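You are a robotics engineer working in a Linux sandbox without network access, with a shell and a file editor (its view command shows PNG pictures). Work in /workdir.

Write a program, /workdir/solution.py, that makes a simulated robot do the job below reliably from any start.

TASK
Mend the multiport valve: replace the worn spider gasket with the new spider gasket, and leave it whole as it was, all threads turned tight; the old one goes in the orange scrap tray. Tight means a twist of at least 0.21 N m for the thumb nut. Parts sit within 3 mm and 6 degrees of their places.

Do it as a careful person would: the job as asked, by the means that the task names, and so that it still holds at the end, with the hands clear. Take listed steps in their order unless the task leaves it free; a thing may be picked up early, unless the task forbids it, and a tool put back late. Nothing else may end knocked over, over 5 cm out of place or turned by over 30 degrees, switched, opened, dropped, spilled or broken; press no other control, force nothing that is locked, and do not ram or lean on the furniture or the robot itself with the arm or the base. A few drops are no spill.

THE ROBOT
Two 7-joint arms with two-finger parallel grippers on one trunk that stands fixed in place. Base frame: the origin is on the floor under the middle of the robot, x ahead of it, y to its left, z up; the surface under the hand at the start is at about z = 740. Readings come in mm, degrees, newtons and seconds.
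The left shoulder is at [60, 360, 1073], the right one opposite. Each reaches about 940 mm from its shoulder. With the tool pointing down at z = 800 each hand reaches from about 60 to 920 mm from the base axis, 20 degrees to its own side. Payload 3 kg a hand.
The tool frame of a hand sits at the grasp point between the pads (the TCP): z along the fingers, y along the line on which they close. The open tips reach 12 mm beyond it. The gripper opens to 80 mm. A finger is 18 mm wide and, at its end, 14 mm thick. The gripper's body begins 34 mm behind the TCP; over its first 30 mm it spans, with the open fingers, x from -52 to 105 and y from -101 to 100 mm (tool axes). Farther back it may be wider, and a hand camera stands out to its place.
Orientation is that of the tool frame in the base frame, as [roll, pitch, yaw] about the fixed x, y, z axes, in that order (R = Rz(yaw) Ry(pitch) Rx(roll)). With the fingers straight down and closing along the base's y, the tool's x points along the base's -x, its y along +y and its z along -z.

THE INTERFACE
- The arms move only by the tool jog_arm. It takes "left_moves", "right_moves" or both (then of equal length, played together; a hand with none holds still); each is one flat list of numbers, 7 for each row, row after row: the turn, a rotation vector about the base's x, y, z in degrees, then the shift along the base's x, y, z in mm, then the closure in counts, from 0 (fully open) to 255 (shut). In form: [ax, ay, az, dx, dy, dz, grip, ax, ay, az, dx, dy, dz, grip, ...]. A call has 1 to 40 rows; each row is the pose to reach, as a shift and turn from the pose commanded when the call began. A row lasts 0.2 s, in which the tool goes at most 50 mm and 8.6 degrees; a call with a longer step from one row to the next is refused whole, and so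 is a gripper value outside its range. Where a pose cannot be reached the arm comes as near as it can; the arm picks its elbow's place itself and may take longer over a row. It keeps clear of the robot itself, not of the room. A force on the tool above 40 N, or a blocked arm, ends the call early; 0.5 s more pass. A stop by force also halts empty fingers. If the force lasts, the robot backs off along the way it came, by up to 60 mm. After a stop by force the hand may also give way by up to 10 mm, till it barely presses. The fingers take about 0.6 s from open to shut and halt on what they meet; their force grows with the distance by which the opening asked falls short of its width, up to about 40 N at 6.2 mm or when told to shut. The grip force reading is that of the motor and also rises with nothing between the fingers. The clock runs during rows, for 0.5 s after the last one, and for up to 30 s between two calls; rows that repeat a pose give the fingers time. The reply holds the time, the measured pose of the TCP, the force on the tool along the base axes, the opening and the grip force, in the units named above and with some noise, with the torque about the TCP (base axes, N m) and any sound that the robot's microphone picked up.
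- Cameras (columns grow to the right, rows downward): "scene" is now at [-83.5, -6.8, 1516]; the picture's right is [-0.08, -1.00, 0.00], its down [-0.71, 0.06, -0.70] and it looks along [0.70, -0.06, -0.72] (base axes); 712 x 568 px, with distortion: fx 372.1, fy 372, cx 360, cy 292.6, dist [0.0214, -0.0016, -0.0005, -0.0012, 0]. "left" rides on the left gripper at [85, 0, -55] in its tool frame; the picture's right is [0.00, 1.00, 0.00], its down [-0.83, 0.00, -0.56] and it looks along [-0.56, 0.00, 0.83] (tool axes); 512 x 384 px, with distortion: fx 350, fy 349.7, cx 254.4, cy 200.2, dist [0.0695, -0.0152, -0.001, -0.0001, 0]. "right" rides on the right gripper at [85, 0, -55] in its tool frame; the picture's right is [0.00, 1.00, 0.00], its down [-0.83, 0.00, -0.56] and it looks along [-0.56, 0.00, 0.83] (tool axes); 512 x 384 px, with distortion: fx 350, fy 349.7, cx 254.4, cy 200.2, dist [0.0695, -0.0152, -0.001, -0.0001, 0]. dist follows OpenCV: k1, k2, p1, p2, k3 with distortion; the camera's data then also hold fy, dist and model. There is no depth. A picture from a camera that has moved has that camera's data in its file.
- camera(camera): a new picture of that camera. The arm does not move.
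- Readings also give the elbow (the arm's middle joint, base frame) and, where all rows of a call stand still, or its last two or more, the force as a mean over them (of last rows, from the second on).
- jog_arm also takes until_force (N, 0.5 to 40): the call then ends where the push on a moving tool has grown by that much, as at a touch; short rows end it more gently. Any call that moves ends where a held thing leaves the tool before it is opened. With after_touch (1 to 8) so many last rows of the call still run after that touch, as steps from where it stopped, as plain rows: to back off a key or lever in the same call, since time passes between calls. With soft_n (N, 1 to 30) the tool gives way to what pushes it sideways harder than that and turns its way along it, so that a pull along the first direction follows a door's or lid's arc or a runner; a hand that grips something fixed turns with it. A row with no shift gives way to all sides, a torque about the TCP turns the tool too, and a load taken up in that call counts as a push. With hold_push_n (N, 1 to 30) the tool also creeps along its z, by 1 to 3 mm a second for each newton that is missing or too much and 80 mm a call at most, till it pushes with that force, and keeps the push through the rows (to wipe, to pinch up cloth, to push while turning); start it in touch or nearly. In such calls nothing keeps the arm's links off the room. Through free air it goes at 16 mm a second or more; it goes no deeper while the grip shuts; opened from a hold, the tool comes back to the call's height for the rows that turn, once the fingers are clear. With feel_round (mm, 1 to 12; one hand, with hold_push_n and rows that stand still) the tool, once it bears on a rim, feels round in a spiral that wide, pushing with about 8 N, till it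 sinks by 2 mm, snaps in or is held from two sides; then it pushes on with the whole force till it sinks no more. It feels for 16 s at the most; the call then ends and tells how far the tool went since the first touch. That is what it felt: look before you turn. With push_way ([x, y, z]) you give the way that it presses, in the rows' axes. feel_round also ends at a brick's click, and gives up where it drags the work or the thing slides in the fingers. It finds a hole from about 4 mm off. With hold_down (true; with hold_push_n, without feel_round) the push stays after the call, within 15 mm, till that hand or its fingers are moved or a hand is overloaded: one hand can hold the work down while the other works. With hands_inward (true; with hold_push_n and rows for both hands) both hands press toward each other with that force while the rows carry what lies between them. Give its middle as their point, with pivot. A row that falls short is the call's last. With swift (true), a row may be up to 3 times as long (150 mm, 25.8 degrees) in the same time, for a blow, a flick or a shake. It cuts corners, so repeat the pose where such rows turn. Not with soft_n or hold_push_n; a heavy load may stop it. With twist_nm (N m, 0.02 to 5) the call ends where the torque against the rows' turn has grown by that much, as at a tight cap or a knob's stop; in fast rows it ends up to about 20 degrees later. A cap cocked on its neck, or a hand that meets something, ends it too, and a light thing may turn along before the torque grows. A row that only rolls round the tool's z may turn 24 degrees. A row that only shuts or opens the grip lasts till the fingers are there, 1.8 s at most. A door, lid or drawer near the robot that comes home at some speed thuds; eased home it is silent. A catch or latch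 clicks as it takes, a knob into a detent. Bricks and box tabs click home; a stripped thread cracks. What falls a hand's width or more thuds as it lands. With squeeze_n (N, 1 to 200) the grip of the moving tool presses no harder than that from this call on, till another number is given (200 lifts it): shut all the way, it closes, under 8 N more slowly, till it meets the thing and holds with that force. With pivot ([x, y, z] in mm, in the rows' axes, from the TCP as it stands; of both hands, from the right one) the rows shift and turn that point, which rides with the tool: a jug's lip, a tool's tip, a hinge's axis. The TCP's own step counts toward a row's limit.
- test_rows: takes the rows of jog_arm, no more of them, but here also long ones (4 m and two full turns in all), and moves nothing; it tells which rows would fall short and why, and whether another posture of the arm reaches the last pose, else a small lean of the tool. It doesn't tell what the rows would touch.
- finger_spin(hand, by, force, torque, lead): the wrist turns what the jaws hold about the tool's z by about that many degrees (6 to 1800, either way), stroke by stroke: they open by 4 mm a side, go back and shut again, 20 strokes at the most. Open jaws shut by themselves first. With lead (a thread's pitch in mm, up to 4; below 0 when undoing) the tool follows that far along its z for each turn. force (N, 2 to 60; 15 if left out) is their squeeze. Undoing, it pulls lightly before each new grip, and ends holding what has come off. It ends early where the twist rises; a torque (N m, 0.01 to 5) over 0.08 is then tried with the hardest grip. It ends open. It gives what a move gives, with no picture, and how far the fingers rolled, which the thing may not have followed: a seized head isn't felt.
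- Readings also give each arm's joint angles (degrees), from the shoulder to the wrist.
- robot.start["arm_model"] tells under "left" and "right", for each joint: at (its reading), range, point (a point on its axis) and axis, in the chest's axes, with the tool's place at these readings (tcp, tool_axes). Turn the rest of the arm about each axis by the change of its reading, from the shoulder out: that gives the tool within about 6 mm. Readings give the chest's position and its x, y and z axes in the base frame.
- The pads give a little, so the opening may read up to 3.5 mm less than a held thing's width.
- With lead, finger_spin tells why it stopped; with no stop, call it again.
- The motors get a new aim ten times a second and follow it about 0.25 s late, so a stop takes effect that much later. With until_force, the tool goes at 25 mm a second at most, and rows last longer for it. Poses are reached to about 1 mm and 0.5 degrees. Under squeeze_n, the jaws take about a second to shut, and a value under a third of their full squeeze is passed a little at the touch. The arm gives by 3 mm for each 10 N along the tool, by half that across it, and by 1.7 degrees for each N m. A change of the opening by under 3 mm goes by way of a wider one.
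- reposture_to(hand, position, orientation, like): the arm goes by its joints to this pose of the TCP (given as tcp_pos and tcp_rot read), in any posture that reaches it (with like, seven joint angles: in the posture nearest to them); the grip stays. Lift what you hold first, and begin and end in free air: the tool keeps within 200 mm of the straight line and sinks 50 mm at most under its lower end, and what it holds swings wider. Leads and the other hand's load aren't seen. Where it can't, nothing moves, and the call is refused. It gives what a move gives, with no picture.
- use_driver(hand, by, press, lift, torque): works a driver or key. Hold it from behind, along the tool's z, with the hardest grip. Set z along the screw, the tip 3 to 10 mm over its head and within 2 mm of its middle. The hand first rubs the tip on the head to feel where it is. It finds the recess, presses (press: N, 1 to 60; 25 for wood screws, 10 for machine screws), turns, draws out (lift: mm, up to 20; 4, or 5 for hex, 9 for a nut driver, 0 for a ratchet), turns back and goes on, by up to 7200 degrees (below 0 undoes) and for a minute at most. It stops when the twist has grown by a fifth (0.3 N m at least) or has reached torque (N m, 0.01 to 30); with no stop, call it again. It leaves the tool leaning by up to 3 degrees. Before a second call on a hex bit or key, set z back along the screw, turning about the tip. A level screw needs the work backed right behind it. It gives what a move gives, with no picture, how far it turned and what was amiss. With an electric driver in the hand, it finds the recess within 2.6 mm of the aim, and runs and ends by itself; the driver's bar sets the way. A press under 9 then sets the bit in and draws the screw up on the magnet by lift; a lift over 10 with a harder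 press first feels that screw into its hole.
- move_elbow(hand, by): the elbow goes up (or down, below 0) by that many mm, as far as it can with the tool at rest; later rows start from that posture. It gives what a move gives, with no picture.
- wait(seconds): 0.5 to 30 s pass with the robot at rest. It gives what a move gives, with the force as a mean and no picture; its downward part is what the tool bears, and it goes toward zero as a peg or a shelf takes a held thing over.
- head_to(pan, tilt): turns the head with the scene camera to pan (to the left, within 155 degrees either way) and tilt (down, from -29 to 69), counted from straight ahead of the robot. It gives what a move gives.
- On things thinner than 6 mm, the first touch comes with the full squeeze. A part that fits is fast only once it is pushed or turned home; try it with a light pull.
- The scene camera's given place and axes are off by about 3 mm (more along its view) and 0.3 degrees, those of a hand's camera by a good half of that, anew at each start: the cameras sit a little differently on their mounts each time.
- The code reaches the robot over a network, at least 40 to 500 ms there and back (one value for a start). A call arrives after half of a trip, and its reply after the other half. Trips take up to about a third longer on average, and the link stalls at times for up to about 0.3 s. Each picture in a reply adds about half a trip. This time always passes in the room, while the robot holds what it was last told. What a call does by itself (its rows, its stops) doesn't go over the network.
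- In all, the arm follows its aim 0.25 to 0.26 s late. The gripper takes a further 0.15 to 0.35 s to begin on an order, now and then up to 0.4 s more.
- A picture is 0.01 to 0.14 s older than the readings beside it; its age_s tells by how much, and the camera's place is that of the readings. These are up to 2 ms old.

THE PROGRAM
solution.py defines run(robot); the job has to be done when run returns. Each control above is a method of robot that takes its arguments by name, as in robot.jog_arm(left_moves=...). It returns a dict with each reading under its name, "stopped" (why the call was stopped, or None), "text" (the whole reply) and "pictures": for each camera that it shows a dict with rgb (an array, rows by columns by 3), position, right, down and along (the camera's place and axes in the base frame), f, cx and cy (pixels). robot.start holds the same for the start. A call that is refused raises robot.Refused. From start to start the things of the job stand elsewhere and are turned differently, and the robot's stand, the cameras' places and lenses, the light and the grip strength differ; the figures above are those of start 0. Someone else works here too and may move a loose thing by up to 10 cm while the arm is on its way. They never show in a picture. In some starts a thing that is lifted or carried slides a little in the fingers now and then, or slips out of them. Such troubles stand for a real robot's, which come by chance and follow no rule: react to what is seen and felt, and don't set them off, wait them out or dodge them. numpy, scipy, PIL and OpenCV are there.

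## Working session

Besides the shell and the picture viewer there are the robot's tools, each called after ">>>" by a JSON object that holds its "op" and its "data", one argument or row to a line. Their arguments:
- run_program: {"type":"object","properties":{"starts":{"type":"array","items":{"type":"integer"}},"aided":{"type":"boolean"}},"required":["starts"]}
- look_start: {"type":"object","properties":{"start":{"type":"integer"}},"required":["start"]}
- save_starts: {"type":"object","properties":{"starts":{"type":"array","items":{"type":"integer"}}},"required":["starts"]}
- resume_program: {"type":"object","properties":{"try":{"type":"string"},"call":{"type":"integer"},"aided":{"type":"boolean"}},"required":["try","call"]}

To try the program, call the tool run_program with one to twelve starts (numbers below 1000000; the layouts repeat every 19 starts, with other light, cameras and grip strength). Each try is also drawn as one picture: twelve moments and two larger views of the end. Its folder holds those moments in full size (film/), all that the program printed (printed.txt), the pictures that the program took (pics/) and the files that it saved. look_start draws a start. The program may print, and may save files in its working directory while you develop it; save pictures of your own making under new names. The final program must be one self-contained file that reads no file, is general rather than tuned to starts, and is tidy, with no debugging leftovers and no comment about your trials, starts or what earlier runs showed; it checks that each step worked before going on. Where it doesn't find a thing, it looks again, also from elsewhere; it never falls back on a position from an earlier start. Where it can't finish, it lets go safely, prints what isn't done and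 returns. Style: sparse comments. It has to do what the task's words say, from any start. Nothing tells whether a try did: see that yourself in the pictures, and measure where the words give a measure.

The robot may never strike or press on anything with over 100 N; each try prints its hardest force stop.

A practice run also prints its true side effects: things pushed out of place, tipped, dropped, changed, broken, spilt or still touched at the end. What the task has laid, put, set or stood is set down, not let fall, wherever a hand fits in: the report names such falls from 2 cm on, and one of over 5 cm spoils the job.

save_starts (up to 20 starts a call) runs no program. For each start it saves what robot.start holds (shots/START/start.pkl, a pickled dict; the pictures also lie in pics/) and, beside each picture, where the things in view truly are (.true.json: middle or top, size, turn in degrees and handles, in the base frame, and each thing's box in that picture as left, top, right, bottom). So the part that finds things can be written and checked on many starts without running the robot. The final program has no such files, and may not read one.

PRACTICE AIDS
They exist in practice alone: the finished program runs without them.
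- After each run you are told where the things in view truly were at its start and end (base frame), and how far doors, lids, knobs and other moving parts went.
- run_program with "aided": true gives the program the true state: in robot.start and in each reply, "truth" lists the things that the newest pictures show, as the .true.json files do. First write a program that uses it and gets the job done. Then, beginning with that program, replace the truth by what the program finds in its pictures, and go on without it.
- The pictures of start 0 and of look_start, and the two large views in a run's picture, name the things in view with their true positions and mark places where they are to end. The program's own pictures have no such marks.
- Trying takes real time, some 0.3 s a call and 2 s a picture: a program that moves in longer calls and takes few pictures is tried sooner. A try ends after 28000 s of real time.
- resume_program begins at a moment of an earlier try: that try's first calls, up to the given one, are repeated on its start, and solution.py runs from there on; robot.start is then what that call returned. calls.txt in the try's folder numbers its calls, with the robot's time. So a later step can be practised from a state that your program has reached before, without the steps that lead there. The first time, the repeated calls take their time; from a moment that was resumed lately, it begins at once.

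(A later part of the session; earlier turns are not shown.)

```bash
cd /workdir && cat src/c_parts.py
```

```text
# ---------------------------------------------------------------- the parts' shapes

NUT_ANGLES = (0, 125, -125)
STUD_CIRCLE = 92.0
NUT_TOP = 130.0

VALVE = [arc(69.3, 109.6, 109.6, 'pale')]
VALVE += [arc(14.3, 116.7, 129.8, 'blue', polar(STUD_CIRCLE, a), gap=2) for a in NUT_ANGLES]

HANDLE = [Solid([block((-13.6, -13.6, 0.2), (13.6, 13.6, 23.6), (5.8, 5.8, 0)),
                 block((-104, -10.1, 4.3), (-10, 10.1, 23), 3.5), block((-104, -10.1, 0), (-88.3, 10.1, 19), 3.5),
                 [(x, y, z) for x, y in ((12, -7.4), (31.3, 0), (12, 7.4)) for z in (12.3, 23.6)]], 'red')]
HANDLE_HELD = (bar(-70, -16, 10.1, 7.5, 21.2, 'red', gap=1.5)
               + [sides([(-12.8, -6), (-12.8, 6)], 23, 23, 'pale', gap=0.6)])

NUT = [arc(14.3, 20.7, 33.8, 'blue', gap=1.5), Rod(14.6, 21.5, 33, 'blue')]
NUT_WHOLE = [arc(14.3, 20.7, 33.8, 'azure', gap=1.5), Rod(14.6, 21.5, 33, 'azure')]
NUT_WHOLE += [Under(shank, 16, 20.7) for shank in (Rod(9, 0.5, 17, 'warm'), arc(8.8, 0, None, 'warm', gap=1.5))]
NUT_HELD = [arc(14.6, 20.7, None, 'blue', gap=1), Rod(9, 0.5, 11, 'warm'), arc(8.8, 0, None, 'warm', gap=0.7)]

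COVER = [arc(69.3, 21.6, 21.6, 'pale')]
COVER += [wall for a in NUT_ANGLES for wall in bar(77, 99, 13, 0, 8, 'cool', a, gap=1.5)]
COVER += [sides([(104, -8), (104, 8)], 0, 8, 'cool', a, gap=1.5) for a in NUT_ANGLES]
COVER_HELD = COVER + [sides([(-52.2, 19.8), (-56.3, 19.8)], 21.6, 21.6, 'blue', gap=0.3),
                      sides([(-56.3, -20.2), (-52.2, -20.2)], 21.6, 21.6, 'blue', gap=0.3)]

ROTOR = [arc(62.9, None, 11.8, 'pale', gap=2), arc(55.5, 14.4, 22.6, 'blue', span=(157, 203), gap=1.5),
         sides([(-47.4, -22.8), (-25.6, -11.9), (-25.6, 11.9), (-47.4, 22.8)], 14.4, 22.6, 'blue', gap=1.5)]


def spider(z0, z1, cue):
    walls = [arc(62.3, z0, z1, cue)]
    for a in range(0, 360, 72):
        walls += bar(16, 52, 3.2, z0, z1, cue, a)
        walls += [arc(55.1, z0, z1, cue, span=(a + 7, a + 65), inward=True),
                  arc(12.9, z0, z1, cue, span=(a + 20, a + 52))]
    return walls


GASKET, GASKET_FACE, GASKET_HELD = spider(1, 7.1, 'cool'), spider(7.1, 7.1, 'light'), spider(1, 7.1, 'dim')

TRAY = [sides([(87, -72), (87, 72)], 2, 25, 'red', a, gap=5) for a in range(0, 360, 90)]

LEAFLET = [Line((0, -210, 2), (0, 210, 2), (-1, 0, 0), 'pale')]
LEAFLET += [Line((0, 210 * s, 2), (45, 210 * s, 125), (0, s, 0), 'pale') for s in (-1, 1)]

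BODY_POSTS = [(0, 0, 66, 56)] + [(*polar(69.5, a)[:2], 5, 88) for a in range(0, 360, 9)]
BODY_POSTS += [(x, y, 42, 6) for x in (-67, 0, 67) for y in (-67, 0, 67)]
BODY_POSTS += [(*polar(90, a)[:2], 29, 64) for a in (-90, 0, 90)]
BODY_POSTS += [(*polar(STUD_CIRCLE, a)[:2], r, top) for a in NUT_ANGLES for r, top in ((16, 88), (5, 109))]
BOARD_POSTS = [(0, 0, 100, -14)] + [(*polar(58, a)[:2], 14, 0) for a in range(36, 360, 72)]
LEAFLET_POSTS = [(20 * k + 20, y, 25, 54 * k + 54) for k in range(5) for y in range(-210, 211, 30)]


# ---------------------------------------------------------------- the loose things

class Thing:
    """Something that can be seen, and that someone may move."""
    symmetry = 360
    slack = (4, 4, 0.5, 0.3, 0.3, 4)
    sure = 0.6

    def __init__(self, name):
        self.name, self.pose, self.fitted = name, None, False


class Tray(Thing):
    outline, symmetry, sure, floor = TRAY, 90, 0.4, 4
    posts = [(x, y, 12, 25) for x in range(-84, 85, 21) for y in range(-84, 85, 21) if 84 in (abs(x), abs(y))]
    posts += [(0, 0, 95, floor)]


class Part(Thing):
    """A part of the valve.

    grips are (place, yaw) on it; jaws is the opening to come with, width the one that it reads.
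    level is the height of its seat, entry how far over that it first meets the valve.
    leeway is how far across, too high, tilted and turned it may lie at a place.
    slide is how it may shift in the fingers, in the tool's axes.
    tilts are those that it may have after a fall; askew is how far off its axis a hand may hold it,
    shove how far the closing fingers may push it along the table.
    plain is the share of its outline that must show; aside is how far from the valve it is looked at in the hand.
    astray counts the failures at it; balked are the tool poses that have not got hold of it.
    """
    leans, parked = (0, 12, 22), (0,)
    leeway, slide = (2.5, 2.5, 5, 4), (3, 0.4, 3, 0.2, 3, 0.5)
    tilts, askew, shove = (0, 25), 45, 0
    round_grip, run, turn_step, plain, aside = False, 0.0, 12, 0.45, 0

    def __init__(self, name):
        super().__init__(name)
        self.arm = self.seat = self.goal = self.grip = None
        self.astray, self.balked = 0, []
        self.size, self.radius = sum(r * r for _, _, r, _ in self.posts), self.posts[0][2]
        self.hull = np.array([polar(r, a) + (x, y, z) for x, y, r, top in self.posts
                              for a in range(0, 360, 30) for z in (0, top)])

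    @property
    def top(self):
        return apply(self.pose, self.hull)[:, 2].max()

    def middle(self, pose):
        return apply(pose, self.hull.mean(0))

    def outline_at(self, pose):
        return self.outline

    def outline_held(self):
        return self.outline

    def lies_at(self, goal):
        miss = inv(goal) @ self.pose
        errors = (flat(miss[:3, 3]), max(miss[2, 3], -miss[2, 3] - self.run), tilt_of(miss),
                  abs(wrap(yaw_of(miss), self.symmetry)))
        return bool(np.all(np.less(errors, self.leeway)))

    def attitudes(self):
        """How it may lie after a fall, in groups of equal tilt."""
        for tilt in self.tilts:
            headings = np.linspace(0, 360, max(1, round(18 * np.sin(np.radians(tilt)))), endpoint=False)
            turns = np.arange(-self.symmetry / 2, self.symmetry / 2, self.turn_step)
            turns = yaw_of(self.pose) + turns[np.abs(turns) < (40 if tilt else 181)]
            yield [T for a in headings for T in turned(nudge([0, 0, 0, *polar(tilt, a)]), turns)]

    def rolls(self):
        """The strokes that tip it over toward upright: a pose of the fingertips and the shifts from there."""
        return []

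    def drags(self):
        """The strokes that draw it along."""
        for spot in np.unique(np.round([(self.pose @ grip)[:3, 3] for grip in self.holds()]), axis=0):
            for yaw, lean in product(range(0, 360, 15), (0, 15, 28, -20, -40)):
                yield tool_at(spot + UP * 6, yaw, lean), [polar(45, angle) for angle in range(0, 360, 30)]

    def holds(self):
        """Every grip that can hold it."""
        turns = range(0, 360, 30 if self.round_grip else 180)
        return [T @ tool_at(self.grips[0][0], self.grips[0][1] + turn, lean)
                for T in turned(np.eye(4), range(0, 360, 360 if self.round_grip else self.symmetry))
                for turn in turns for lean in range(-self.askew, self.askew + 1, 9)]


class Handle(Part):
    outline, parked, plain, leeway = HANDLE, (0, 45, -45, 90, -90), 0.6, (2.5, 2.5, 6, 4)
    posts = [(x, 0, 14, 24) for x in range(-92, 21, 16)]
    grips, jaws, width = [((0, 0, 14.5), 0)], 45, 25.4
    level, entry = 137.2, 14

    def outline_held(self):
        return HANDLE_HELD

    def attitudes(self):
        for roll, slope in product(range(0, 360, 90), (0, -25, 25, -50, 50)):
            lying = nudge([0, 0, 0, 0, slope, 0]) @ nudge([0, 0, 0, roll, 0, 0])
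            yield [pose_at(0, yaw) @ lying for yaw in range(0, 360, self.turn_step)]

    def rolls(self):
        along, _, up = self.pose[:3, :3].T
        if tilt_of(self.pose) > 60 and abs(along[2]) < 0.25:
            for heading, yaw in product(np.degrees(np.arctan2(along[1], along[0])) + (-90, 90), repeat=2):
                if polar(1, heading) @ up < 0.5:
                    yield tool_at(apply(self.pose, UP * 12) + polar(16, heading, 12), yaw), [polar(24, heading)]

    def holds(self):
        rolled = [nudge([x, 0, 12, roll, 0, 0]) for x, roll in product((0, -35, -70), range(0, 360, 90))]
        return [T @ raised(grip, -12) for T, grip in product(rolled, super().holds())]


class Nut(Part):
    """Its seat is on the end of the stud; turned is how far it is screwed down from there."""
    outline, symmetry, leans = NUT, 30, (0, -30)
    slack, slide = (4, 4, 0.3, 0.01, 0.01, 0.01), (3, 0.4, 3, 0.2, 3, 0.01)
    leeway, tilts, askew, shove = (3.5, 3.5, 15, 16), (0, 82, 45, 180), 180, 15
    posts = [(0, 0, 15, 34)]
    grips, jaws, width, round_grip = [((0, 0, 24), 0)], 41, 28.6, True
    level, entry = 103.0, 6
    pitch, run, thread, turn_step = 1.25, 7.0, 2200, 30
    turned = thread

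    def outline_at(self, pose):
        return NUT_WHOLE

    def outline_held(self):
        return NUT_HELD if lean_of(self.grip) > -15 else NUT_HELD[:1]

    def holds(self):
        by_the_ends = [nudge([0, 0, 17, roll, 0, 0]) for roll in (-90, 90)]
        return super().holds() + [T @ grip for T in turned(np.eye(4), range(0, 360, 10)) for grip in by_the_ends]


class Cover(Part):
    outline, slide = COVER, (3, 0.4, 3, 0.2, 3, 3)
    posts = [(0, 0, 73, 22), (0, 0, 22, 47)] + [(*polar(90, a)[:2], 17, 8) for a in NUT_ANGLES]
    grips, jaws, width, round_grip = [((0, 0, 41), 0)], 62, 43.5, True
    level, entry = 88.0, 48

    def outline_held(self):
        return COVER_HELD


class Rotor(Part):
    outline = ROTOR
    posts = [(0, 0, 62, 21), (0, 0, 14, 38), (0, 0, 9, 84)]
    grips, jaws, width, round_grip = [((0, 0, 69), 90), ((0, 0, 69), -90)], 34, 16.7, True
    level, entry = 67.0, 22


class Gasket(Part):
    outline, symmetry, slack, plain = GASKET, 72, (4, 4, 3, 3, 3, 4), 0.55
    posts = [(0, 0, 62, 7)]
    grips, jaws, width = [((32, 0, 12.5), 180)], 18, 6.0
    level, entry, aside = 60.0, 28, 170

    def outline_at(self, pose):
        return GASKET_FACE if pose[2, 3] > self.seat[2, 3] - 25 else GASKET

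    def outline_held(self):
        return GASKET_HELD


def fit_freely(views, part, pose):
    """The part's pose, which may be tilted, and the least agreement among the views."""
    model, frame = part.outline_at(pose), pose_at(part.middle(pose))
    pose, _ = fit(views, model, pose, (8, 8, 12, 10, 10, 8), frame, reaches=(10 * len(views), 8, 5, 3, 2.5, 2.5))
    return pose, min(agreement(view, model, pose) for view in views)


def sightings(view, part, floor, top):
    """The poses, tilted or not, in which a view may show a part near floor and under top."""
    for poses in part.attitudes():
        matches = []
        for level in np.arange(0, top - floor[2] + 14, 28) - apply(poses[0], part.hull)[:, 2].min():
            guesses = [pose_at(floor + UP * level) @ T for T in poses]
            matches += search(view, part.outline_at(guesses[0]), guesses, 200, 2.5, 4)
        matches.sort(key=lambda match: -match[1])
        yield from (fit_freely([view], part, guess) for guess, _ in matches[:12])
```

```bash
cd /workdir && cat src/d_arm.py
```

```text
# ---------------------------------------------------------------- arms

HAND = np.array([(x, y, -34.5) for x in (-20, 0, 20) for y in np.linspace(-101, 101, 19)]
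                + [(x, y, z) for x in (-32, 32) for y in np.linspace(-101, 101, 19) for z in (-60, -78, -96)]
                + [(x, y, z) for x, z in ((-53, -43), (-37, -43), (70, -47), (88, -47), (106, -47))
                   for y in (-14, 0, 14)]
                + [polar(46, a, z) for a in range(0, 360, 30) for z in range(-200, -99, 25)])


def fingers(jaws):
    return np.array([(x, s * (jaws / 2 + y), z) for x in (-9, 9) for s in (-1, 1)
                     for y, z in ((0, 12), (14, 12), (16, -8), (30, -28))])


class Mishap(Exception):
    """A step has not worked."""


class Impasse(Exception):
    """Trying again would not help."""


class Arm:
    """One arm. It keeps the commanded place, yaw and lean; the yaw is not wrapped."""

    def __init__(self, robot, side):
        self.robot, self.side = robot, side
        self.sign = 1 if side == 'left' else -1
        self.shoulder = np.array([60.0, 360.0 * self.sign, 1073.0])
        self.mount = np.zeros(6)
        self.reply = robot.start
        self.jaws, self.load = 80.0, None
        self.eye = inv(self.tool) @ camera_pose(robot.start['pictures'][side])
        self.home, self.posture = self.tool, self.reading('joint angles')
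        self.sync()

    def reading(self, name):
        return np.array(self.reply[f'{self.side}_{name}'], float)

    @property
    def tool(self):
        T = pose_at(self.reading('tcp_pos'))
        T[:3, :3] = Rotation.from_euler('xyz', self.reading('tcp_rot'), degrees=True).as_matrix()
        return T

    @property
    def opening(self):
        return float(self.reading('grip_width'))

    @property
    def is_wound_up(self):
        return abs(self.reading('joint angles')[0]) > 90

    @property
    def bulk(self):
        """Points on the hand and on its load, in the tool frame."""
        if self.load is None:
            return np.vstack([HAND, fingers(80), fingers(20)])
        return np.vstack([HAND, fingers(self.load.width), apply(inv(self.load.grip), self.load.hull)])

    def bearing(self, p):
        return np.degrees(np.arctan2(p[1] - self.shoulder[1], p[0] - self.shoulder[0]))

    def yaw_range(self, p):
        """The yaws that the wrist allows with the fingers down."""
        return self.bearing(p) + np.array([-195.0, 103.0] if self.sign > 0 else [-103.0, 195.0])

    def spare(self, T):
        """How much reach is left at a tool pose."""
        d = T[:3, 3] - self.shoulder
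        along = d @ T[:3, 2]
        return 716 - np.hypot(np.sqrt(max(d @ d - along ** 2, 0)) - 88, along - 207)

    def aim(self, T):
        """A tool pose as place, yaw and lean."""
        middle = self.yaw_range(T[:3, 3]).mean()
        return T[:3, 3].copy(), middle + wrap(yaw_of(T) - middle), lean_of(T)

    def ease(self, T):
        """How far a tool pose is inside the arm's reach and the wrist's range, and how unhandy it is."""
        p, yaw, lean = self.aim(T)
        low, high = self.yaw_range(p)
        handy = self.bearing(p) - (180 * self.sign if lean < -15 else 0)
        spare = self.spare(T)
        return min(spare - 1.5, yaw - low, high - yaw), abs(yaw - handy) / 15 + 2 * max(0, 12 - spare)

    def sync(self):
        self.p, yaw, self.lean = self.aim(self.tool)
        near = self.bearing(self.p) + self.sign * self.reading('joint angles')[6]
        self.yaw, self.turn = near + wrap(yaw - near), self.tool[:3, :3]

    def encode(self, rows):
        numbers, last = [], np.zeros(3)
        for p, yaw, lean, jaws in rows:
            v = Rotation.from_matrix(tool_at(0, yaw, lean)[:3, :3] @ self.turn.T).as_rotvec(degrees=True)
            other = v * (1 - 360 / max(np.linalg.norm(v), 1e-6))
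            last = min(v, other, key=lambda u: np.linalg.norm(u - last))
            numbers += [*last, *(p - self.p), np.clip(255 * (1 - jaws / 80), 0, 255)]
        return {f'{self.side}_moves': [float(x) for x in numbers]}

    def play(self, rows, **options):
        """Runs rows of (place, yaw, lean, jaws); tells whether they ran without a stop."""
        for i in range(0, len(rows), 40):
            self.reply = self.robot.jog_arm(**self.encode(rows[i:i + 40]), **options)
            p, self.yaw, self.lean, self.jaws = rows[i:i + 40][-1]
            self.p, self.turn = np.array(p, float), tool_at(0, self.yaw, self.lean)[:3, :3]
            stopped = bool(self.reply['stopped'])
            if stopped or 'out of reach' in self.reply['text'] or 'hold_push_n' in options:
                self.sync()
            if self.load and self.opening < 3:
                raise Mishap(f'the {self.unload().name} has slipped out')
            if stopped:
                return False
        return True

    def unload(self):
        part, self.load = self.load, None
        part.pose = self.tool @ inv(part.grip)
        return part

    def leg(self, rows, p=None, yaw=None, lean=None, jaws=None, step=45.0, turn=8.0, rest=0):
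        """rows, followed by a straight leg and some rows at rest."""
        start = rows[-1] if rows else (self.p, self.yaw, self.lean, self.jaws)
        end = [old if new is None else new for old, new in zip(start, (p, yaw, lean, jaws))]
        shift, swing, tip = np.asarray(end[0], float) - start[0], end[1] - start[1], end[2] - start[2]
        n = max(1, int(np.ceil(max(np.linalg.norm(shift) / step, np.hypot(swing, tip) / turn) - 1e-6)))
        return rows + [(start[0] + shift * f, start[1] + swing * f, start[2] + tip * f, end[3])
                       for f in [(i + 1) / n for i in range(n)] + [1.0] * rest]

    def go(self, p=None, yaw=None, lean=None, jaws=None, step=45.0, turn=8.0, rest=0, **options):
        return self.play(self.leg([], p, yaw, lean, jaws, step, turn, rest), **options)

    def rises(self, top, **options):
        """Goes up to a point; tells whether the hand has really got there."""
        return self.go(top, **options) and self.tool[2, 3] > top[2] - 3

    def set_jaws(self, jaws):
        self.play(self.leg(self.leg([]), jaws=min(jaws, 80)))

    def unwind(self):
        position, orientation = self.reading('tcp_pos').tolist(), self.reading('tcp_rot').tolist()
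        self.reply = self.robot.reposture_to(hand=self.side, position=position, orientation=orientation,
                                             like=self.posture.tolist())
        self.sync()

    def reaches(self, way):
        rows = []
        for point in way:
            rows = self.leg(rows, point[:3], *point[3:], step=200, turn=30)
        return 'fall short' not in self.robot.test_rows(**self.encode(rows))['text']

    def settle(self, T):
        """Corrects the measured pose of the tool to T."""
        for _ in range(2):
            miss = inv(T) @ self.tool
            self.sync()
            if np.linalg.norm(miss[:3, 3]) < 0.7 and max(tilt_of(miss), abs(yaw_of(miss))) < 0.45:
                return
            self.go(*self.aim(T), step=15, rest=1)

    def snap(self):
        picture = self.robot.camera(camera=self.side)['pictures'][self.side]
        return View(picture, self.mount, camera_pose(picture) @ inv(self.eye), self.opening)

    def viewpoint(self, target, distance, yaw, lean=0.0):
        return tool_at(target - apply(tool_at(0, yaw, lean) @ self.eye, UP * distance), yaw, lean)
```

```bash
cd /workdir && cat src/e_job.py
```

```text
# ---------------------------------------------------------------- the bench

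class Bench:
    """What stands where, and how to look and move among it."""

    def __init__(self, robot):
        self.robot = robot
        self.left, self.right = Arm(robot, 'left'), Arm(robot, 'right')
        self.out = None
        self.scene_mount = np.zeros(6)
        self.valve, self.table = None, 740.0
        self.places = self.brink = self.room = None
        self.fixtures, self.things = np.array([(0, 0, 5000, self.table + 200)]), []

    def posts(self, but=None, wander=0.0):
        """All that may be in the way, the table first; what is loose is widened by wander."""
        held = (self.left.load, self.right.load, but)
        return np.vstack([self.fixtures] + [placed(t.posts, t.pose) + (0, 0, 0 if t.fitted else wander, 0)
                                            for t in self.things if t not in held])

    def bring_out(self, arm):
        if self.out not in (None, arm):
            self.withdraw(self.out)
        self.out = arm

    def withdraw(self, arm):
        self.out = arm
        self.travel(arm, tool_at((310, 540 * arm.sign, 1020)), None if arm.load else 80)
        self.out = None

    def route(self, arm, T):
        """Waypoints up, across and down to a tool pose, over all that is in between. A load is kept low."""
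        start, end = np.array([*arm.p, arm.yaw, arm.lean]), np.hstack(arm.aim(T))
        if flat(end - start) < 15 and flat((end - start)[3:]) < 12:
            return np.array([start, end])
        way = [start, end]
        if abs(end[3] - start[3]) > 40 and min(start[4], end[4]) < -15:
            inner = (start + end)[:2] / 2 - arm.shoulder[:2]
            inner = arm.shoulder[:2] + inner * min(1, 700 / flat(inner))
            way[1:1] = [np.array([*inner, 0, yaw, 0]) for yaw in (start[3], end[3])]
        way = np.vstack([np.linspace(a, b, 20, endpoint=False) for a, b in zip(way, way[1:])] + [end])
        posts, bulk, needed = self.posts(wander=100), arm.bulk, []
        for x, y, _, yaw, lean in way:
            points = apply(tool_at((x, y, 0), yaw, lean), bulk)
            needed.append((posts[:, 3] - points[:, 2:])[beside(points, posts) < 20].max())
        if arm.load:
            needed = np.ceil(maximum_filter1d(needed, 3) / 5) * 5 + 18
            way[:, 2] = np.minimum(np.maximum.accumulate(needed.clip(start[2])),
                                   np.maximum.accumulate(needed.clip(end[2])[::-1])[::-1])
        else:
            way[:, 2] = np.linspace(*np.maximum((start[2], end[2]), max(needed) + 15), len(way))
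        bends = np.r_[True, np.abs(np.diff(way, 2, axis=0)).max(1) > 1e-6, True]
        return np.vstack([start, way[bends], end])

    def travel(self, arm, T, jaws=None):
        self.bring_out(arm)
        if arm.is_wound_up and not arm.load:
            self.follow_route(arm, arm.home)
            arm.unwind()
        self.follow_route(arm, T, jaws)

    def follow_route(self, arm, T, jaws=None):
        way, rows = self.route(arm, T), []
        for i, (last, point) in enumerate(zip(way, way[1:])):
            if np.abs(point - last).max() > 1e-6:
                rows = arm.leg(rows, point[:3], *point[3:], jaws if i else None, 30 if arm.load else 45, rest=1)
        if not arm.play(arm.leg(rows, jaws=jaws)):
            raise Mishap(f'the {arm.side} hand has met something on its way')

    def scene(self, pan, tilt):
        self.robot.head_to(pan=pan, tilt=tilt)
        return View(self.robot.camera(camera='scene')['pictures']['scene'], self.scene_mount)

    def look(self, arm, target, distance=230, turn=0.0, leans=(0, 12, 24)):
        """A hand picture of a point, from the nearest clear place that the arm reaches, or None."""
        for more in (0, 40, 80, 130):
            for lean in leans:
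                T = arm.viewpoint(target, distance + more, arm.bearing(target) + turn, lean)
                if arm.spare(T) > 3 and clearance(apply(T, arm.bulk), self.posts()) > 20:
                    self.travel(arm, T, None if arm.load else 80)
                    return arm.snap()
        return None

    def is_other(self, thing, pose):
        others = [t for t in self.things if type(t) is type(thing) and t is not thing]
        return any(np.linalg.norm(t.middle(t.pose) - t.middle(pose)) < 24 for t in others)

    def spot(self, view, thing, guess):
        """The upright thing's pose in a view, as near to guess as may be, or None."""
        x, y, z = guess[:3, 3]
        for level in (z, self.table) if z > self.table + 2 else (self.table,):
            guesses = turned(pose_at((x, y, level)), range(0, thing.symmetry, 6))
            found = search(view, thing.outline, guesses, 130, count=4)
            found = [fit([view], thing.outline, pose, thing.slack) for pose, _ in found]
            found = [pose for pose, share in found if share > thing.sure and not self.is_other(thing, pose)]
            if found:
                return min(found, key=lambda pose: apart(pose, guess))
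        return None

    def glimpses(self, view, thing, level, count):
        """Where the scene camera may show the thing."""
        guesses = turned(pose_at((750, 0, level)), range(0, thing.symmetry, 9))
        found = search(view, thing.outline, guesses, 650, 2.5, count)
        return [pose for pose, _ in found if not self.is_other(thing, pose)]

    def leads(self, thing, level):
        """Places to look for a thing, the likeliest first."""
        last = thing.pose
        yield last
        yield from (pose_at(polar(170, angle)) @ last for angle in (0, 180, 60, 120, 240, 300))
        for pan, tilt in ((0, 48), (25, 48), (-25, 48)):
            if self.out:
                self.withdraw(self.out)
            yield from self.glimpses(self.scene(pan, tilt), thing, level, 3)

    def locate(self, arm, thing, leads):
        """Finds a thing that stands upright; gives the view that shows it."""
        for guess in leads:
            for _ in range(3):
                view = self.look(arm, apply(guess, (0, 0, 15)))
                pose = view and self.spot(view, thing, guess)
                if pose is None:
                    break
                if apart(pose, guess) < 35:
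                    thing.pose = pose
                    return view
                guess = pose
        raise Mishap(f'the {thing.name} is not seen where it was')

    def nearest(self, part, p):
        """The arms in the order in which they suit a place."""
        return sorted((self.left, self.right), key=lambda arm: flat(p - arm.shoulder) - 150 * (arm is part.arm))

    def find(self, part):
        """Finds a part however it lies, from a view straight down and one aslant."""
        for guess in self.leads(part, self.table):
            floor = np.append(guess[:2, 3], self.table)
            arm, posts = self.nearest(part, floor)[0], self.posts(but=part)
            turn = 0 if flat(floor - arm.shoulder) < 620 else 180
            view = self.look(arm, floor, 380, turn, (-30, -40))
            top = min(posts[beside(floor[None], posts)[0] < 200, 3].max(), self.table + 140)
            found = sorted(sightings(view, part, floor, top), key=lambda match: -match[1]) if view else []
            found = [pose for pose, share in found if share > 0.4 and not self.is_other(part, pose)][:6]
            for turn in (0, -70, 70, 140) if found else ():
                aslant = self.look(arm, part.middle(found[0]), 210, -arm.sign * turn)
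                fits = [fit_freely([view, aslant], part, pose) for pose in found] if aslant else []
                pose, share = max(fits, key=lambda match: match[1], default=(None, 0))
                if share > part.plain and not self.is_other(part, pose):
                    part.pose = pose
                    return
        raise Impasse(f'the {part.name} is not found')

    def tour(self, arm, pose, stops):
        """Pictures of the valve from several sides."""
        views = [self.look(arm, apply(pose, (0, 0, height)), distance, -arm.sign * turn)
                 for height, distance, turn in stops]
        return [view for view in views if view]

    def calibrate(self, arm, views, pose, slack):
        """Fits the valve and the place of the hand's camera together."""
        pose, share = fit(views, VALVE, pose, slack, mounts=[arm.mount]) if views else (pose, 0)
        if share < 0.55:
            raise Mishap('the valve is not seen clearly')
        return pose

    def touch(self, arm, p):
        """The height of the top near p, felt with the shut fingers."""
        self.travel(arm, tool_at(p + UP * 22, arm.bearing(p)), 0)
        if arm.go(p + UP * 4, step=1, until_force=4):
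            raise Mishap('the fingers feel nothing where they should')
        height = arm.p[2] - 12
        arm.go(p + UP * 25)
        return height

    def survey(self):
        """Finds the valve and what stands round it; gives the arm that is nearer and the scene."""
        for arm in (self.left, self.right):
            self.withdraw(arm)
        guesses = turned(pose_at((750, 0, self.table)), range(0, 360, 8))
        for pan, tilt in ((0, 48), (25, 48), (-25, 48), (0, 60)):
            scene = self.scene(pan, tilt)
            [(rough, score)] = search(scene, VALVE, guesses, 650, 3)
            if score > 0.4:
                break
        else:
            raise Mishap('the valve is not found')
        guesses = turned(pose_at(rough[:3, 3] + (200, 0, 0)), range(-40, 41, 4))
        [(leaflet, score)] = search(scene, LEAFLET, guesses, 300, 4)
        leaflet, _ = fit([scene], LEAFLET, leaflet, (8, 8, 0.5, 0.01, 0.01, 5), reaches=(5, 3, 2.5))
        standing = placed(LEAFLET_POSTS if score > 0.35 else [], leaflet)
        self.fixtures = np.vstack([(0, 0, 5000, self.table), standing, placed([(0, 0, 120, 165)], rough)])

        near, far = (self.left, self.right) if rough[1, 3] > 0 else (self.right, self.left)
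        views = self.tour(near, rough, [(110, 280, -40)])
        if not views:
            raise Mishap('the valve is out of reach')
        [(pose, _)] = search(views[0], VALVE, turned(rough, range(-12, 13, 3)), 50)
        pose, _ = fit(views, VALVE, pose, (5, 5, 10, 0.01, 0.01, 3))
        views += self.tour(near, pose, [(150, 150, turn) for turn in (-90, 180, 90, 0)])
        pose = self.calibrate(near, views, pose, (5, 5, 8, 0.01, 0.01, 3))
        pose[2, 3] = self.touch(near, apply(pose, polar(STUD_CIRCLE, 125 * near.sign, NUT_TOP))) - NUT_TOP
        pose = self.calibrate(near, views, pose, (5, 5, 0.1, 0.01, 0.01, 3))
        self.calibrate(far, self.tour(far, pose, [(110, 240, -35), (110, 300, 0), (110, 240, 35)]), pose, (0.01,) * 6)

        self.valve, self.table = pose, pose[2, 3]
        shift = pose[:3, 3] - rough[:3, 3]
        self.scene_mount[:3] += scene.given[:3, :3].T @ shift
        self.fixtures = np.vstack([(0, 0, 5000, self.table), placed(standing, pose_at(shift)),
                                   placed(BODY_POSTS, pose)])
        self.chart(scene)
        return near, scene

    def chart(self, scene, half=900, cell=5):
        """Notes the bare places on the table, the room round each and how far it is from the edge."""
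        centre, ticks = self.valve[:3, 3], np.arange(-half, half + 1, cell)
        warm, seen = scene.overhead('warm', centre, half, cell)
        red, _ = scene.overhead('red', centre, half, cell)
        x, y = np.meshgrid(ticks, ticks)
        ring = seen & (np.abs(np.hypot(x, y) - 150) < 8) & (x < 0)
        bare = seen & (warm > 0.5 * np.median(warm[ring])) & (red < np.median(red[ring]) + 0.15)
        _, patches = cv2.connectedComponents(bare.astype(np.uint8))
        top = np.argwhere(np.isin(patches, patches[ring & bare]))[:, ::-1].astype(np.int32)
        top = cv2.fillConvexPoly(np.zeros(bare.shape, np.uint8), cv2.convexHull(top), 1)
        room = cv2.distanceTransform(bare & cv2.erode(top, np.ones((13, 13))), cv2.DIST_L2, 5) * cell
        roomy = (room > 25) & (x % 10 == 0) & (y % 10 == 0)
        self.places = np.dstack([x, y, 0 * x])[roomy] + centre
        self.room, self.brink = (RegularGridInterpolator((ticks + centre[0], ticks + centre[1]), grid.T.astype(float),
                                                         bounds_error=False, fill_value=0)
                                 for grid in (room, cv2.distanceTransform(top, cv2.DIST_L2, 5) * cell))


# ---------------------------------------------------------------- places and grips

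class Planner(Bench):
    """Where parts can go and how the hands can take them."""
    chance = np.random.default_rng(0)

    def stance(self, part, pose, grip, margin=0.0):
        """Of a part's equal poses, the one that its arm takes best with this grip, and its merit."""
        others = self.posts(but=part)
        around = others[others[:, 3] > pose[2, 3] + 2]
        options = []
        for P in turned(pose, range(0, 360, part.symmetry)):
            T = P @ grip
            least, unhandy = part.arm.ease(T)
            if least > margin:
                least = min(least, clearance(apply(T, fingers(part.jaws)), around) - 3,
                            clearance(apply(T, HAND), np.vstack([others, placed(part.posts, P)])) - 3)
            least -= margin
            options.append((least if least <= 0 else 100 + min(least, 10) - unhandy, P))
        return max(options, key=lambda option: option[0])

    def shun(self, part):
        """Strikes out the places round the one where a held part has met something."""
        self.places = self.places[np.linalg.norm((self.places - self.out.p)[:, :2], axis=1) > part.radius + 40]

    def best_grip(self, part):
        """The best usual grip on a part where it stands that also serves at its goal: merit, pose, grip."""
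        options = []
        for place, yaw in part.grips:
            for lean in part.leans:
                grip = tool_at(place, yaw, lean)
                merit, pose = self.stance(part, part.pose, grip)
                if part.goal is not None:
                    merit = min(merit, self.stance(part, part.goal, grip)[0])
                options.append((merit - abs(lean) if merit > 0 else merit, pose, grip))
        return max(options, key=lambda option: option[0])

    def choose_grip(self, part):
        merit, part.pose, part.grip = self.best_grip(part)
        if merit <= 0:
            raise Mishap(f'the hand cannot get at the {part.name}')

    def handy_places(self, part):
        """The places that the part's arm reaches; first those near its seat and far from the edge."""
        reach = np.linalg.norm((self.places - part.arm.shoulder)[:, :2], axis=1)
        cost = np.linalg.norm(self.places - part.seat[:3, 3], axis=1)
        cost += 3 * (reach - 730).clip(0) + 4 * (150 - self.brink(self.places[:, :2])).clip(0)
        return self.places[[i for i in np.argsort(cost) if reach[i] < 785]]

    def berth(self, part, grip, taken, margin):
        """The handiest place where the part and the hand have room, as a pose and a footprint."""
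< truncated lines 285-460 >
...sinstance(part, Nut) and part.fitted:
            self.unscrew(arm, part)
        self.lift(arm, part, part.entry + 8 if part.fitted else 20)

    def release(self, arm):
        part = arm.unload()
        arm.set_jaws(arm.opening + part.jaws - part.width)

    def back_off(self, arm, part):
        arm.go(np.append(arm.p[:2], max(arm.p[2], part.top) + 22), step=10)

    def regard(self, arm):
        """Sees how the load sits in the fingers now."""
        part, view = arm.load, arm.snap()
        model, best, most = part.outline_held(), None, 0.25
        for x, z, tip in ((0, 0, 0), (5, 0, 0), (-5, 0, 0), (0, 6, 0), (0, -6, 0), (0, 14, 0), (0, 0, 7), (0, 0, -7)):
            start = view.tool @ nudge([x, 0, z, 0, tip, 0]) @ inv(part.grip)
            pose, share = fit([view], model, start, part.slide, view.tool, reaches=(20, 12, 7, 4, 2.5, 2.5))
            if share > most + 0.2:
                best, most = pose, share
        if best is not None:
            part.grip = inv(best) @ view.tool

    def hover(self, arm, goal, above, aside=0):
        """Brings the load over goal; gives the tool pose that has it there, level and true."""
        part = arm.load
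        _, goal = self.stance(part, goal, part.grip)
        self.travel(arm, pose_at((0, aside * arm.sign, above)) @ goal @ part.grip)
        self.regard(arm)
        T = goal @ part.grip
        if aside:
            self.travel(arm, raised(T, above))
        return T

    def set_down(self, arm, goal):
        part = arm.load
        p, yaw, lean = arm.aim(self.hover(arm, goal, 25))
        rows = arm.leg(arm.leg([], p + UP * 10, yaw, lean, step=5, turn=3), p - UP * 10, step=2)
        if arm.play(rows, until_force=3.5) or arm.p[2] > p[2] + 6:
            self.shun(part)
            raise Mishap(f'the {part.name} has not come down where it should')
        self.release(arm)
        part.pose = levelled(part.pose, goal[2, 3])
        self.back_off(arm, part)

    def sink(self, arm, part, T):
        """Lowers the load toward tool pose T, feeling for the way in; tells whether it got there."""
        for _ in range(3):
            arm.go(np.append(arm.p[:2], T[2, 3] - 5), step=2, until_force=5)
            gap = arm.p[2] - T[2, 3]
            if gap < 1.8:
                break
            arm.go(rest=2, hold_push_n=9, feel_round=4, push_way=[0, 0, -1])
            if arm.p[2] - T[2, 3] > gap - 1.5:
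                break
        return -3 < arm.p[2] - T[2, 3] < part.leeway[1]

    def seat(self, arm, part):
        for _ in range(3):
            T = self.hover(arm, part.seat, part.entry + 24, part.aside)
            ready = raised(T, part.entry + 4)
            if arm.go(*arm.aim(ready), step=5, rest=1, until_force=6):
                arm.settle(ready)
            if self.sink(arm, part, T):
                break
            arm.go(np.append(arm.p[:2], T[2, 3] + part.entry + 8), step=5)
        else:
            raise Mishap(f'the {part.name} does not go home')
        self.release(arm)
        part.pose, part.fitted = part.seat, True

    def inspect(self, arm, part):
        """Looks whether a part that has been let go sits in its place."""
        view, model, home = arm.snap(), part.outline_at(part.seat), raised(part.seat, -part.run)
        part.pose, share = fit([view], model, home, (3,) * 6, pose_at(part.middle(home)))
        if share < part.plain or not part.lies_at(part.seat):
            part.pose = home
            self.find(part)
        if not part.lies_at(part.seat):
            raise Mishap(f'the {part.name} does not sit right')
        part.pose = part.seat

    def swing(self, arm, p, lean):
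        """The yaws between which the hand can turn a nut."""
        if abs(lean) < 15:
            return arm.yaw_range(p)
        back, posts = arm.bearing(p) - 180 * arm.sign, self.posts()
        poses = {yaw: tool_at(p, yaw, lean) for yaw in back + arm.sign * np.arange(-33, 46, 2)}
        yaws = [yaw for yaw, T in poses.items() if clearance(apply(T, HAND), posts) > 3 and arm.spare(T) > 6]
        if len(yaws) < 10:
            raise Mishap('the hand has no room to turn')
        return min(yaws), max(yaws)

    def regrip(self, arm, nut, p, yaw, lean, then=None):
        """Lets go of a nut, takes it again at yaw and undoes it up to the yaw then."""
        pace, options = (23, {}) if abs(lean) < 15 else (16, {'swift': True})
        rows = arm.leg(arm.leg([], lean=lean), jaws=nut.jaws)
        rows = arm.leg(arm.leg(rows, p, yaw, turn=pace), jaws=0)
        if then is not None:
            rows = arm.leg(rows, p + UP * (then - yaw) / 360 * nut.pitch, then, turn=pace)
        if not arm.play(rows, **options) and abs(arm.yaw - yaw) > 3:
            raise Mishap(f'the hand has met something at the {nut.name}')
        self.check_hold(arm, nut)

    def unscrew(self, arm, nut):
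        p, handy, lean = arm.aim(nut.pose @ nut.grip)
        low, high = self.swing(arm, p, lean)
        limit = min(nut.turned, 0) - nut.thread
        while nut.turned > limit:
            if nut.turned <= 0:
                self.regrip(arm, nut, p, handy, lean)
                if arm.rises(p + UP * 7, step=2, until_force=10):
                    nut.turned = 0
                    return
                arm.go(p)
            self.regrip(arm, nut, p, low, lean, then=high)
            nut.turned -= high - low
        raise Mishap(f'the {nut.name} does not come free')

    def stands_twist(self, arm, nut, p, yaw, lean):
        """Turns a nut on in small steps; tells whether it bears the full twist at rest."""
        self.regrip(arm, nut, p, yaw, lean)
        for _ in range(13):
            arm.go(yaw=arm.yaw - 3, rest=3)
            nut.turned += 3
            if arm.reading('moment')[2] > self.TWIST:
                return True
        return False

    def screw(self, arm, nut):
        self.choose_grip(nut)
        p, _, lean = arm.aim(nut.pose @ nut.grip)
        if abs(lean - arm.lean) > 15:
            self.back_off(arm, nut)
            self.reach_for(nut)
        arm.go(p, lean=lean)
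        low, high = self.swing(arm, p, lean)
        nut.turned = 0
        while nut.turned < 1.6 * nut.thread:
            self.regrip(arm, nut, p, high, lean)
            pace = 8 if abs(lean) > 15 else 23 if nut.turned < nut.thread - 700 else 12
            free = arm.go(p - UP * (high - low) / 360 * nut.pitch, low, turn=pace, twist_nm=self.TWIST)
            nut.turned += high - arm.yaw
            if not free and self.stands_twist(arm, nut, p, (low + high) / 2 + 20, lean):
                arm.set_jaws(nut.jaws)
                if nut.turned < 0.8 * nut.thread:
                    raise Mishap(f'the {nut.name} jams on its way down')
                return
        raise Mishap(f'the {nut.name} does not get tight')

    def lay(self, arm):
        """Sets the load down on a free place, or where it is if there is none."""
        part = arm.load
        for _ in range(3):
            option = self.first_reached(arm, self.setdowns(arm, part))
            level = option[1][2, 3] if option else self.table + 25
            if option:
                self.travel(arm, raised(option[1], 25))
            arm.go(np.append(arm.p[:2], level - 15), step=2, until_force=3.5)
            if not option or arm.p[2] < level + 10:
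                break
            self.shun(part)
        self.release(arm)
        self.back_off(arm, part)

    def free_hand(self):
        arm = self.out
        if arm and arm.load:
            self.lay(arm)
        elif arm:
            arm.set_jaws(arm.opening + 14)
            arm.go(arm.p + UP * 30, step=10)

    def look_round(self, part):
        """Sees where the loose things near a part are now."""
        for other in self.things:
            if other is not part and not other.fitted and apart(other.pose, part.pose) < 250:
                view = self.look(self.out, apply(other.pose, (0, 0, 15)))
                pose = view and self.spot(view, other, other.pose)
                if pose is not None:
                    other.pose = pose

    def pick_up(self, arm, part, T, jaws, grip):
        part.grip = grip
        part.balked.append(part.pose @ grip)
        self.travel(arm, raised(T, part.top + 22 - T[2, 3]), jaws)
        self.descend(arm, part, T, 6)
        arm.set_jaws(0)
        self.check_hold(arm, part, 0.35 * part.width)
        self.lift(arm, part, part.entry + 8)

    def stroke(self, arm, part, T, shift):
        """Presses the shut fingers lightly on a part and draws them along."""
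        over, part.balked = raised(T, part.top + 22 - T[2, 3]), []
        self.travel(arm, over, 0)
        arm.settle(over)
        if arm.go(T[:3, 3] - UP * 16, step=2, until_force=3):
            raise Mishap(f'the fingers have missed the {part.name}')
        arm.go(arm.p + shift, step=1.3, hold_push_n=6, push_way=[0, 0, -1])
        self.back_off(arm, part)

    def tackle(self, part):
        """Rolls a part over, or else picks it up, or else draws it into the open."""
        means = [(self.stroke, lambda arm: self.strokes(arm, part, part.rolls())),
                 (self.pick_up, lambda arm: self.pickups(arm, part)),
                 (self.stroke, lambda arm: self.strokes(arm, part, part.drags()))]
        for (action, ways), arm in product(means, self.nearest(part, part.pose[:3, 3])):
            option = self.first_reached(arm, ways(arm))
            if option:
                return action(arm, part, *option[1:])
        part.balked = []
        raise Mishap(f'the hands cannot get at the {part.name}')

    def rescue(self, part):
        """Finds a part that has gone astray and brings it to where the work can go on with it."""
        for _ in range(6):
            self.find(part)
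            self.look_round(part)
            seated, height = pose_at(part.seat[:3, 3], yaw_of(part.pose)), part.pose[2, 3] - self.table
            part.fitted = part.lies_at(seated)
            standing = levelled(part.pose, self.table + (height if 2.5 < height < 40 else 0))
            if part.fitted or part.lies_at(standing) and part.astray < 3:
                part.pose = seated if part.fitted else standing
                if self.best_grip(part)[0] > 0:
                    return
            self.tackle(part)
            if part.arm.load and isinstance(part, Gasket) and self.stance(part, part.goal, part.grip)[0] > 0:
                return
            if self.out.load:
                self.lay(self.out)
        raise Mishap(f'the {part.name} cannot be stood up')


# ---------------------------------------------------------------- the job

class Job(Hands):
    def __init__(self, robot):
        super().__init__(robot)
        self.handle, self.cover, self.rotor = Handle('handle'), Cover('cover'), Rotor('rotor')
        self.nuts = [Nut(f'thumb nut {i + 1}') for i in range(len(NUT_ANGLES))]
        self.worn, self.new, self.tray = Gasket('worn gasket'), Gasket('new gasket'), Tray('scrap tray')
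        above = [self.handle, *self.nuts, self.cover, self.rotor]
        self.steps = [(self.take_off, part) for part in above] + [(self.scrap, self.worn)]
        self.steps += [(self.put_on, part) for part in [self.new] + above[::-1]]

    def prepare(self):
        self.things = []
        near, scene = self.survey()
        offsets = dict(zip(self.nuts, [polar(STUD_CIRCLE, a) for a in NUT_ANGLES]))
        for part in (self.handle, *self.nuts, self.cover, self.rotor, self.worn):
            part.pose = part.seat = self.valve @ pose_at(offsets.get(part, 0) + UP * part.level)
            part.arm, part.fitted = near, True
            self.things.append(part)
        for nut, angle in zip(self.nuts[1:], NUT_ANGLES[1:]):
            arm = self.left if angle > 0 else self.right
            if arm.spare(nut.seat @ tool_at(*nut.grips[0])) > 20:
                nut.arm = arm
        self.handle.pose = self.handle.seat @ nudge([0, 0, 0.3, 0, -3, 0])
        self.tray.pose = self.worn.goal = self.glimpses(scene, self.tray, self.table, 1)[0]
        self.things.append(self.tray)
        self.new.pose = self.glimpses(scene, self.new, self.table + 20, 1)[0]
        for part, place in ((self.worn, self.tray.pose), (self.new, self.new.pose)):
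            part.arm = self.left if place[1, 3] > self.valve[1, 3] else self.right
        self.locate(self.new.arm, self.new, self.leads(self.new, self.table + 20))
        self.new.seat = self.worn.seat
        self.fixtures = np.vstack([self.fixtures, placed(BOARD_POSTS, self.new.pose)])
        self.things.append(self.new)

    def take_off(self, part):
        berth = self.choose_berth(part)
        self.reach_for(part)
        self.take(part)
        self.set_down(part.arm, berth)

    def is_scrapped(self, part):
        self.locate(part.arm, self.tray, self.leads(self.tray, self.table))
        self.locate(part.arm, part, [part.pose])
        inside = (inv(self.tray.pose) @ part.pose)[:3, 3]
        return np.abs(inside[:2]).max() < 25 and inside[2] < self.tray.floor + 6

    def scrap(self, part):
        if not part.arm.load:
            self.locate(part.arm, self.tray, self.leads(self.tray, self.table))
            part.goal = pose_at(apply(self.tray.pose, UP * self.tray.floor), yaw_of(self.valve))
            self.reach_for(part)
            self.take(part)
        self.set_down(part.arm, part.goal)
        if not self.is_scrapped(part):
            raise Mishap(f'the {part.name} is not in the tray')

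    def put_on(self, part):
        part.goal = part.seat
        if not part.arm.load:
            self.reach_for(part)
            self.take(part)
        self.seat(part.arm, part)
        if isinstance(part, Nut):
            self.screw(part.arm, part)
        self.back_off(part.arm, part)
        self.inspect(part.arm, part)

    def attempt(self, step, part):
        if part.astray:
            self.rescue(part)
        part.astray += 1
        step(part)
        part.astray = 0

    def persist(self, tries, action, *arguments):
        for i in range(tries):
            try:
                if i:
                    self.free_hand()
                return action(*arguments)
            except (Mishap, self.robot.Refused) as trouble:
                print(f'Trouble: {trouble}.')
        raise Impasse('the trouble keeps coming back')

    def clear_away(self):
        if self.out:
            self.free_hand()
            self.withdraw(self.out)

    def work(self):
        self.persist(3, self.prepare)
        while self.steps:
            self.persist(8, self.attempt, *self.steps[0])
            del self.steps[0]


def run(robot):
    job = Job(robot)
    try:
        job.work()
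    except Impasse as impasse:
        undone = [f"{step.__name__.replace('_', ' ')} the {part.name}" for step, part in job.steps]
        print(f"Stopped: {impasse}. Not done: {', '.join(undone)}.")
    try:
        job.persist(4, job.clear_away)
    except Impasse:
        print('Not done: the hands are not clear.')
```

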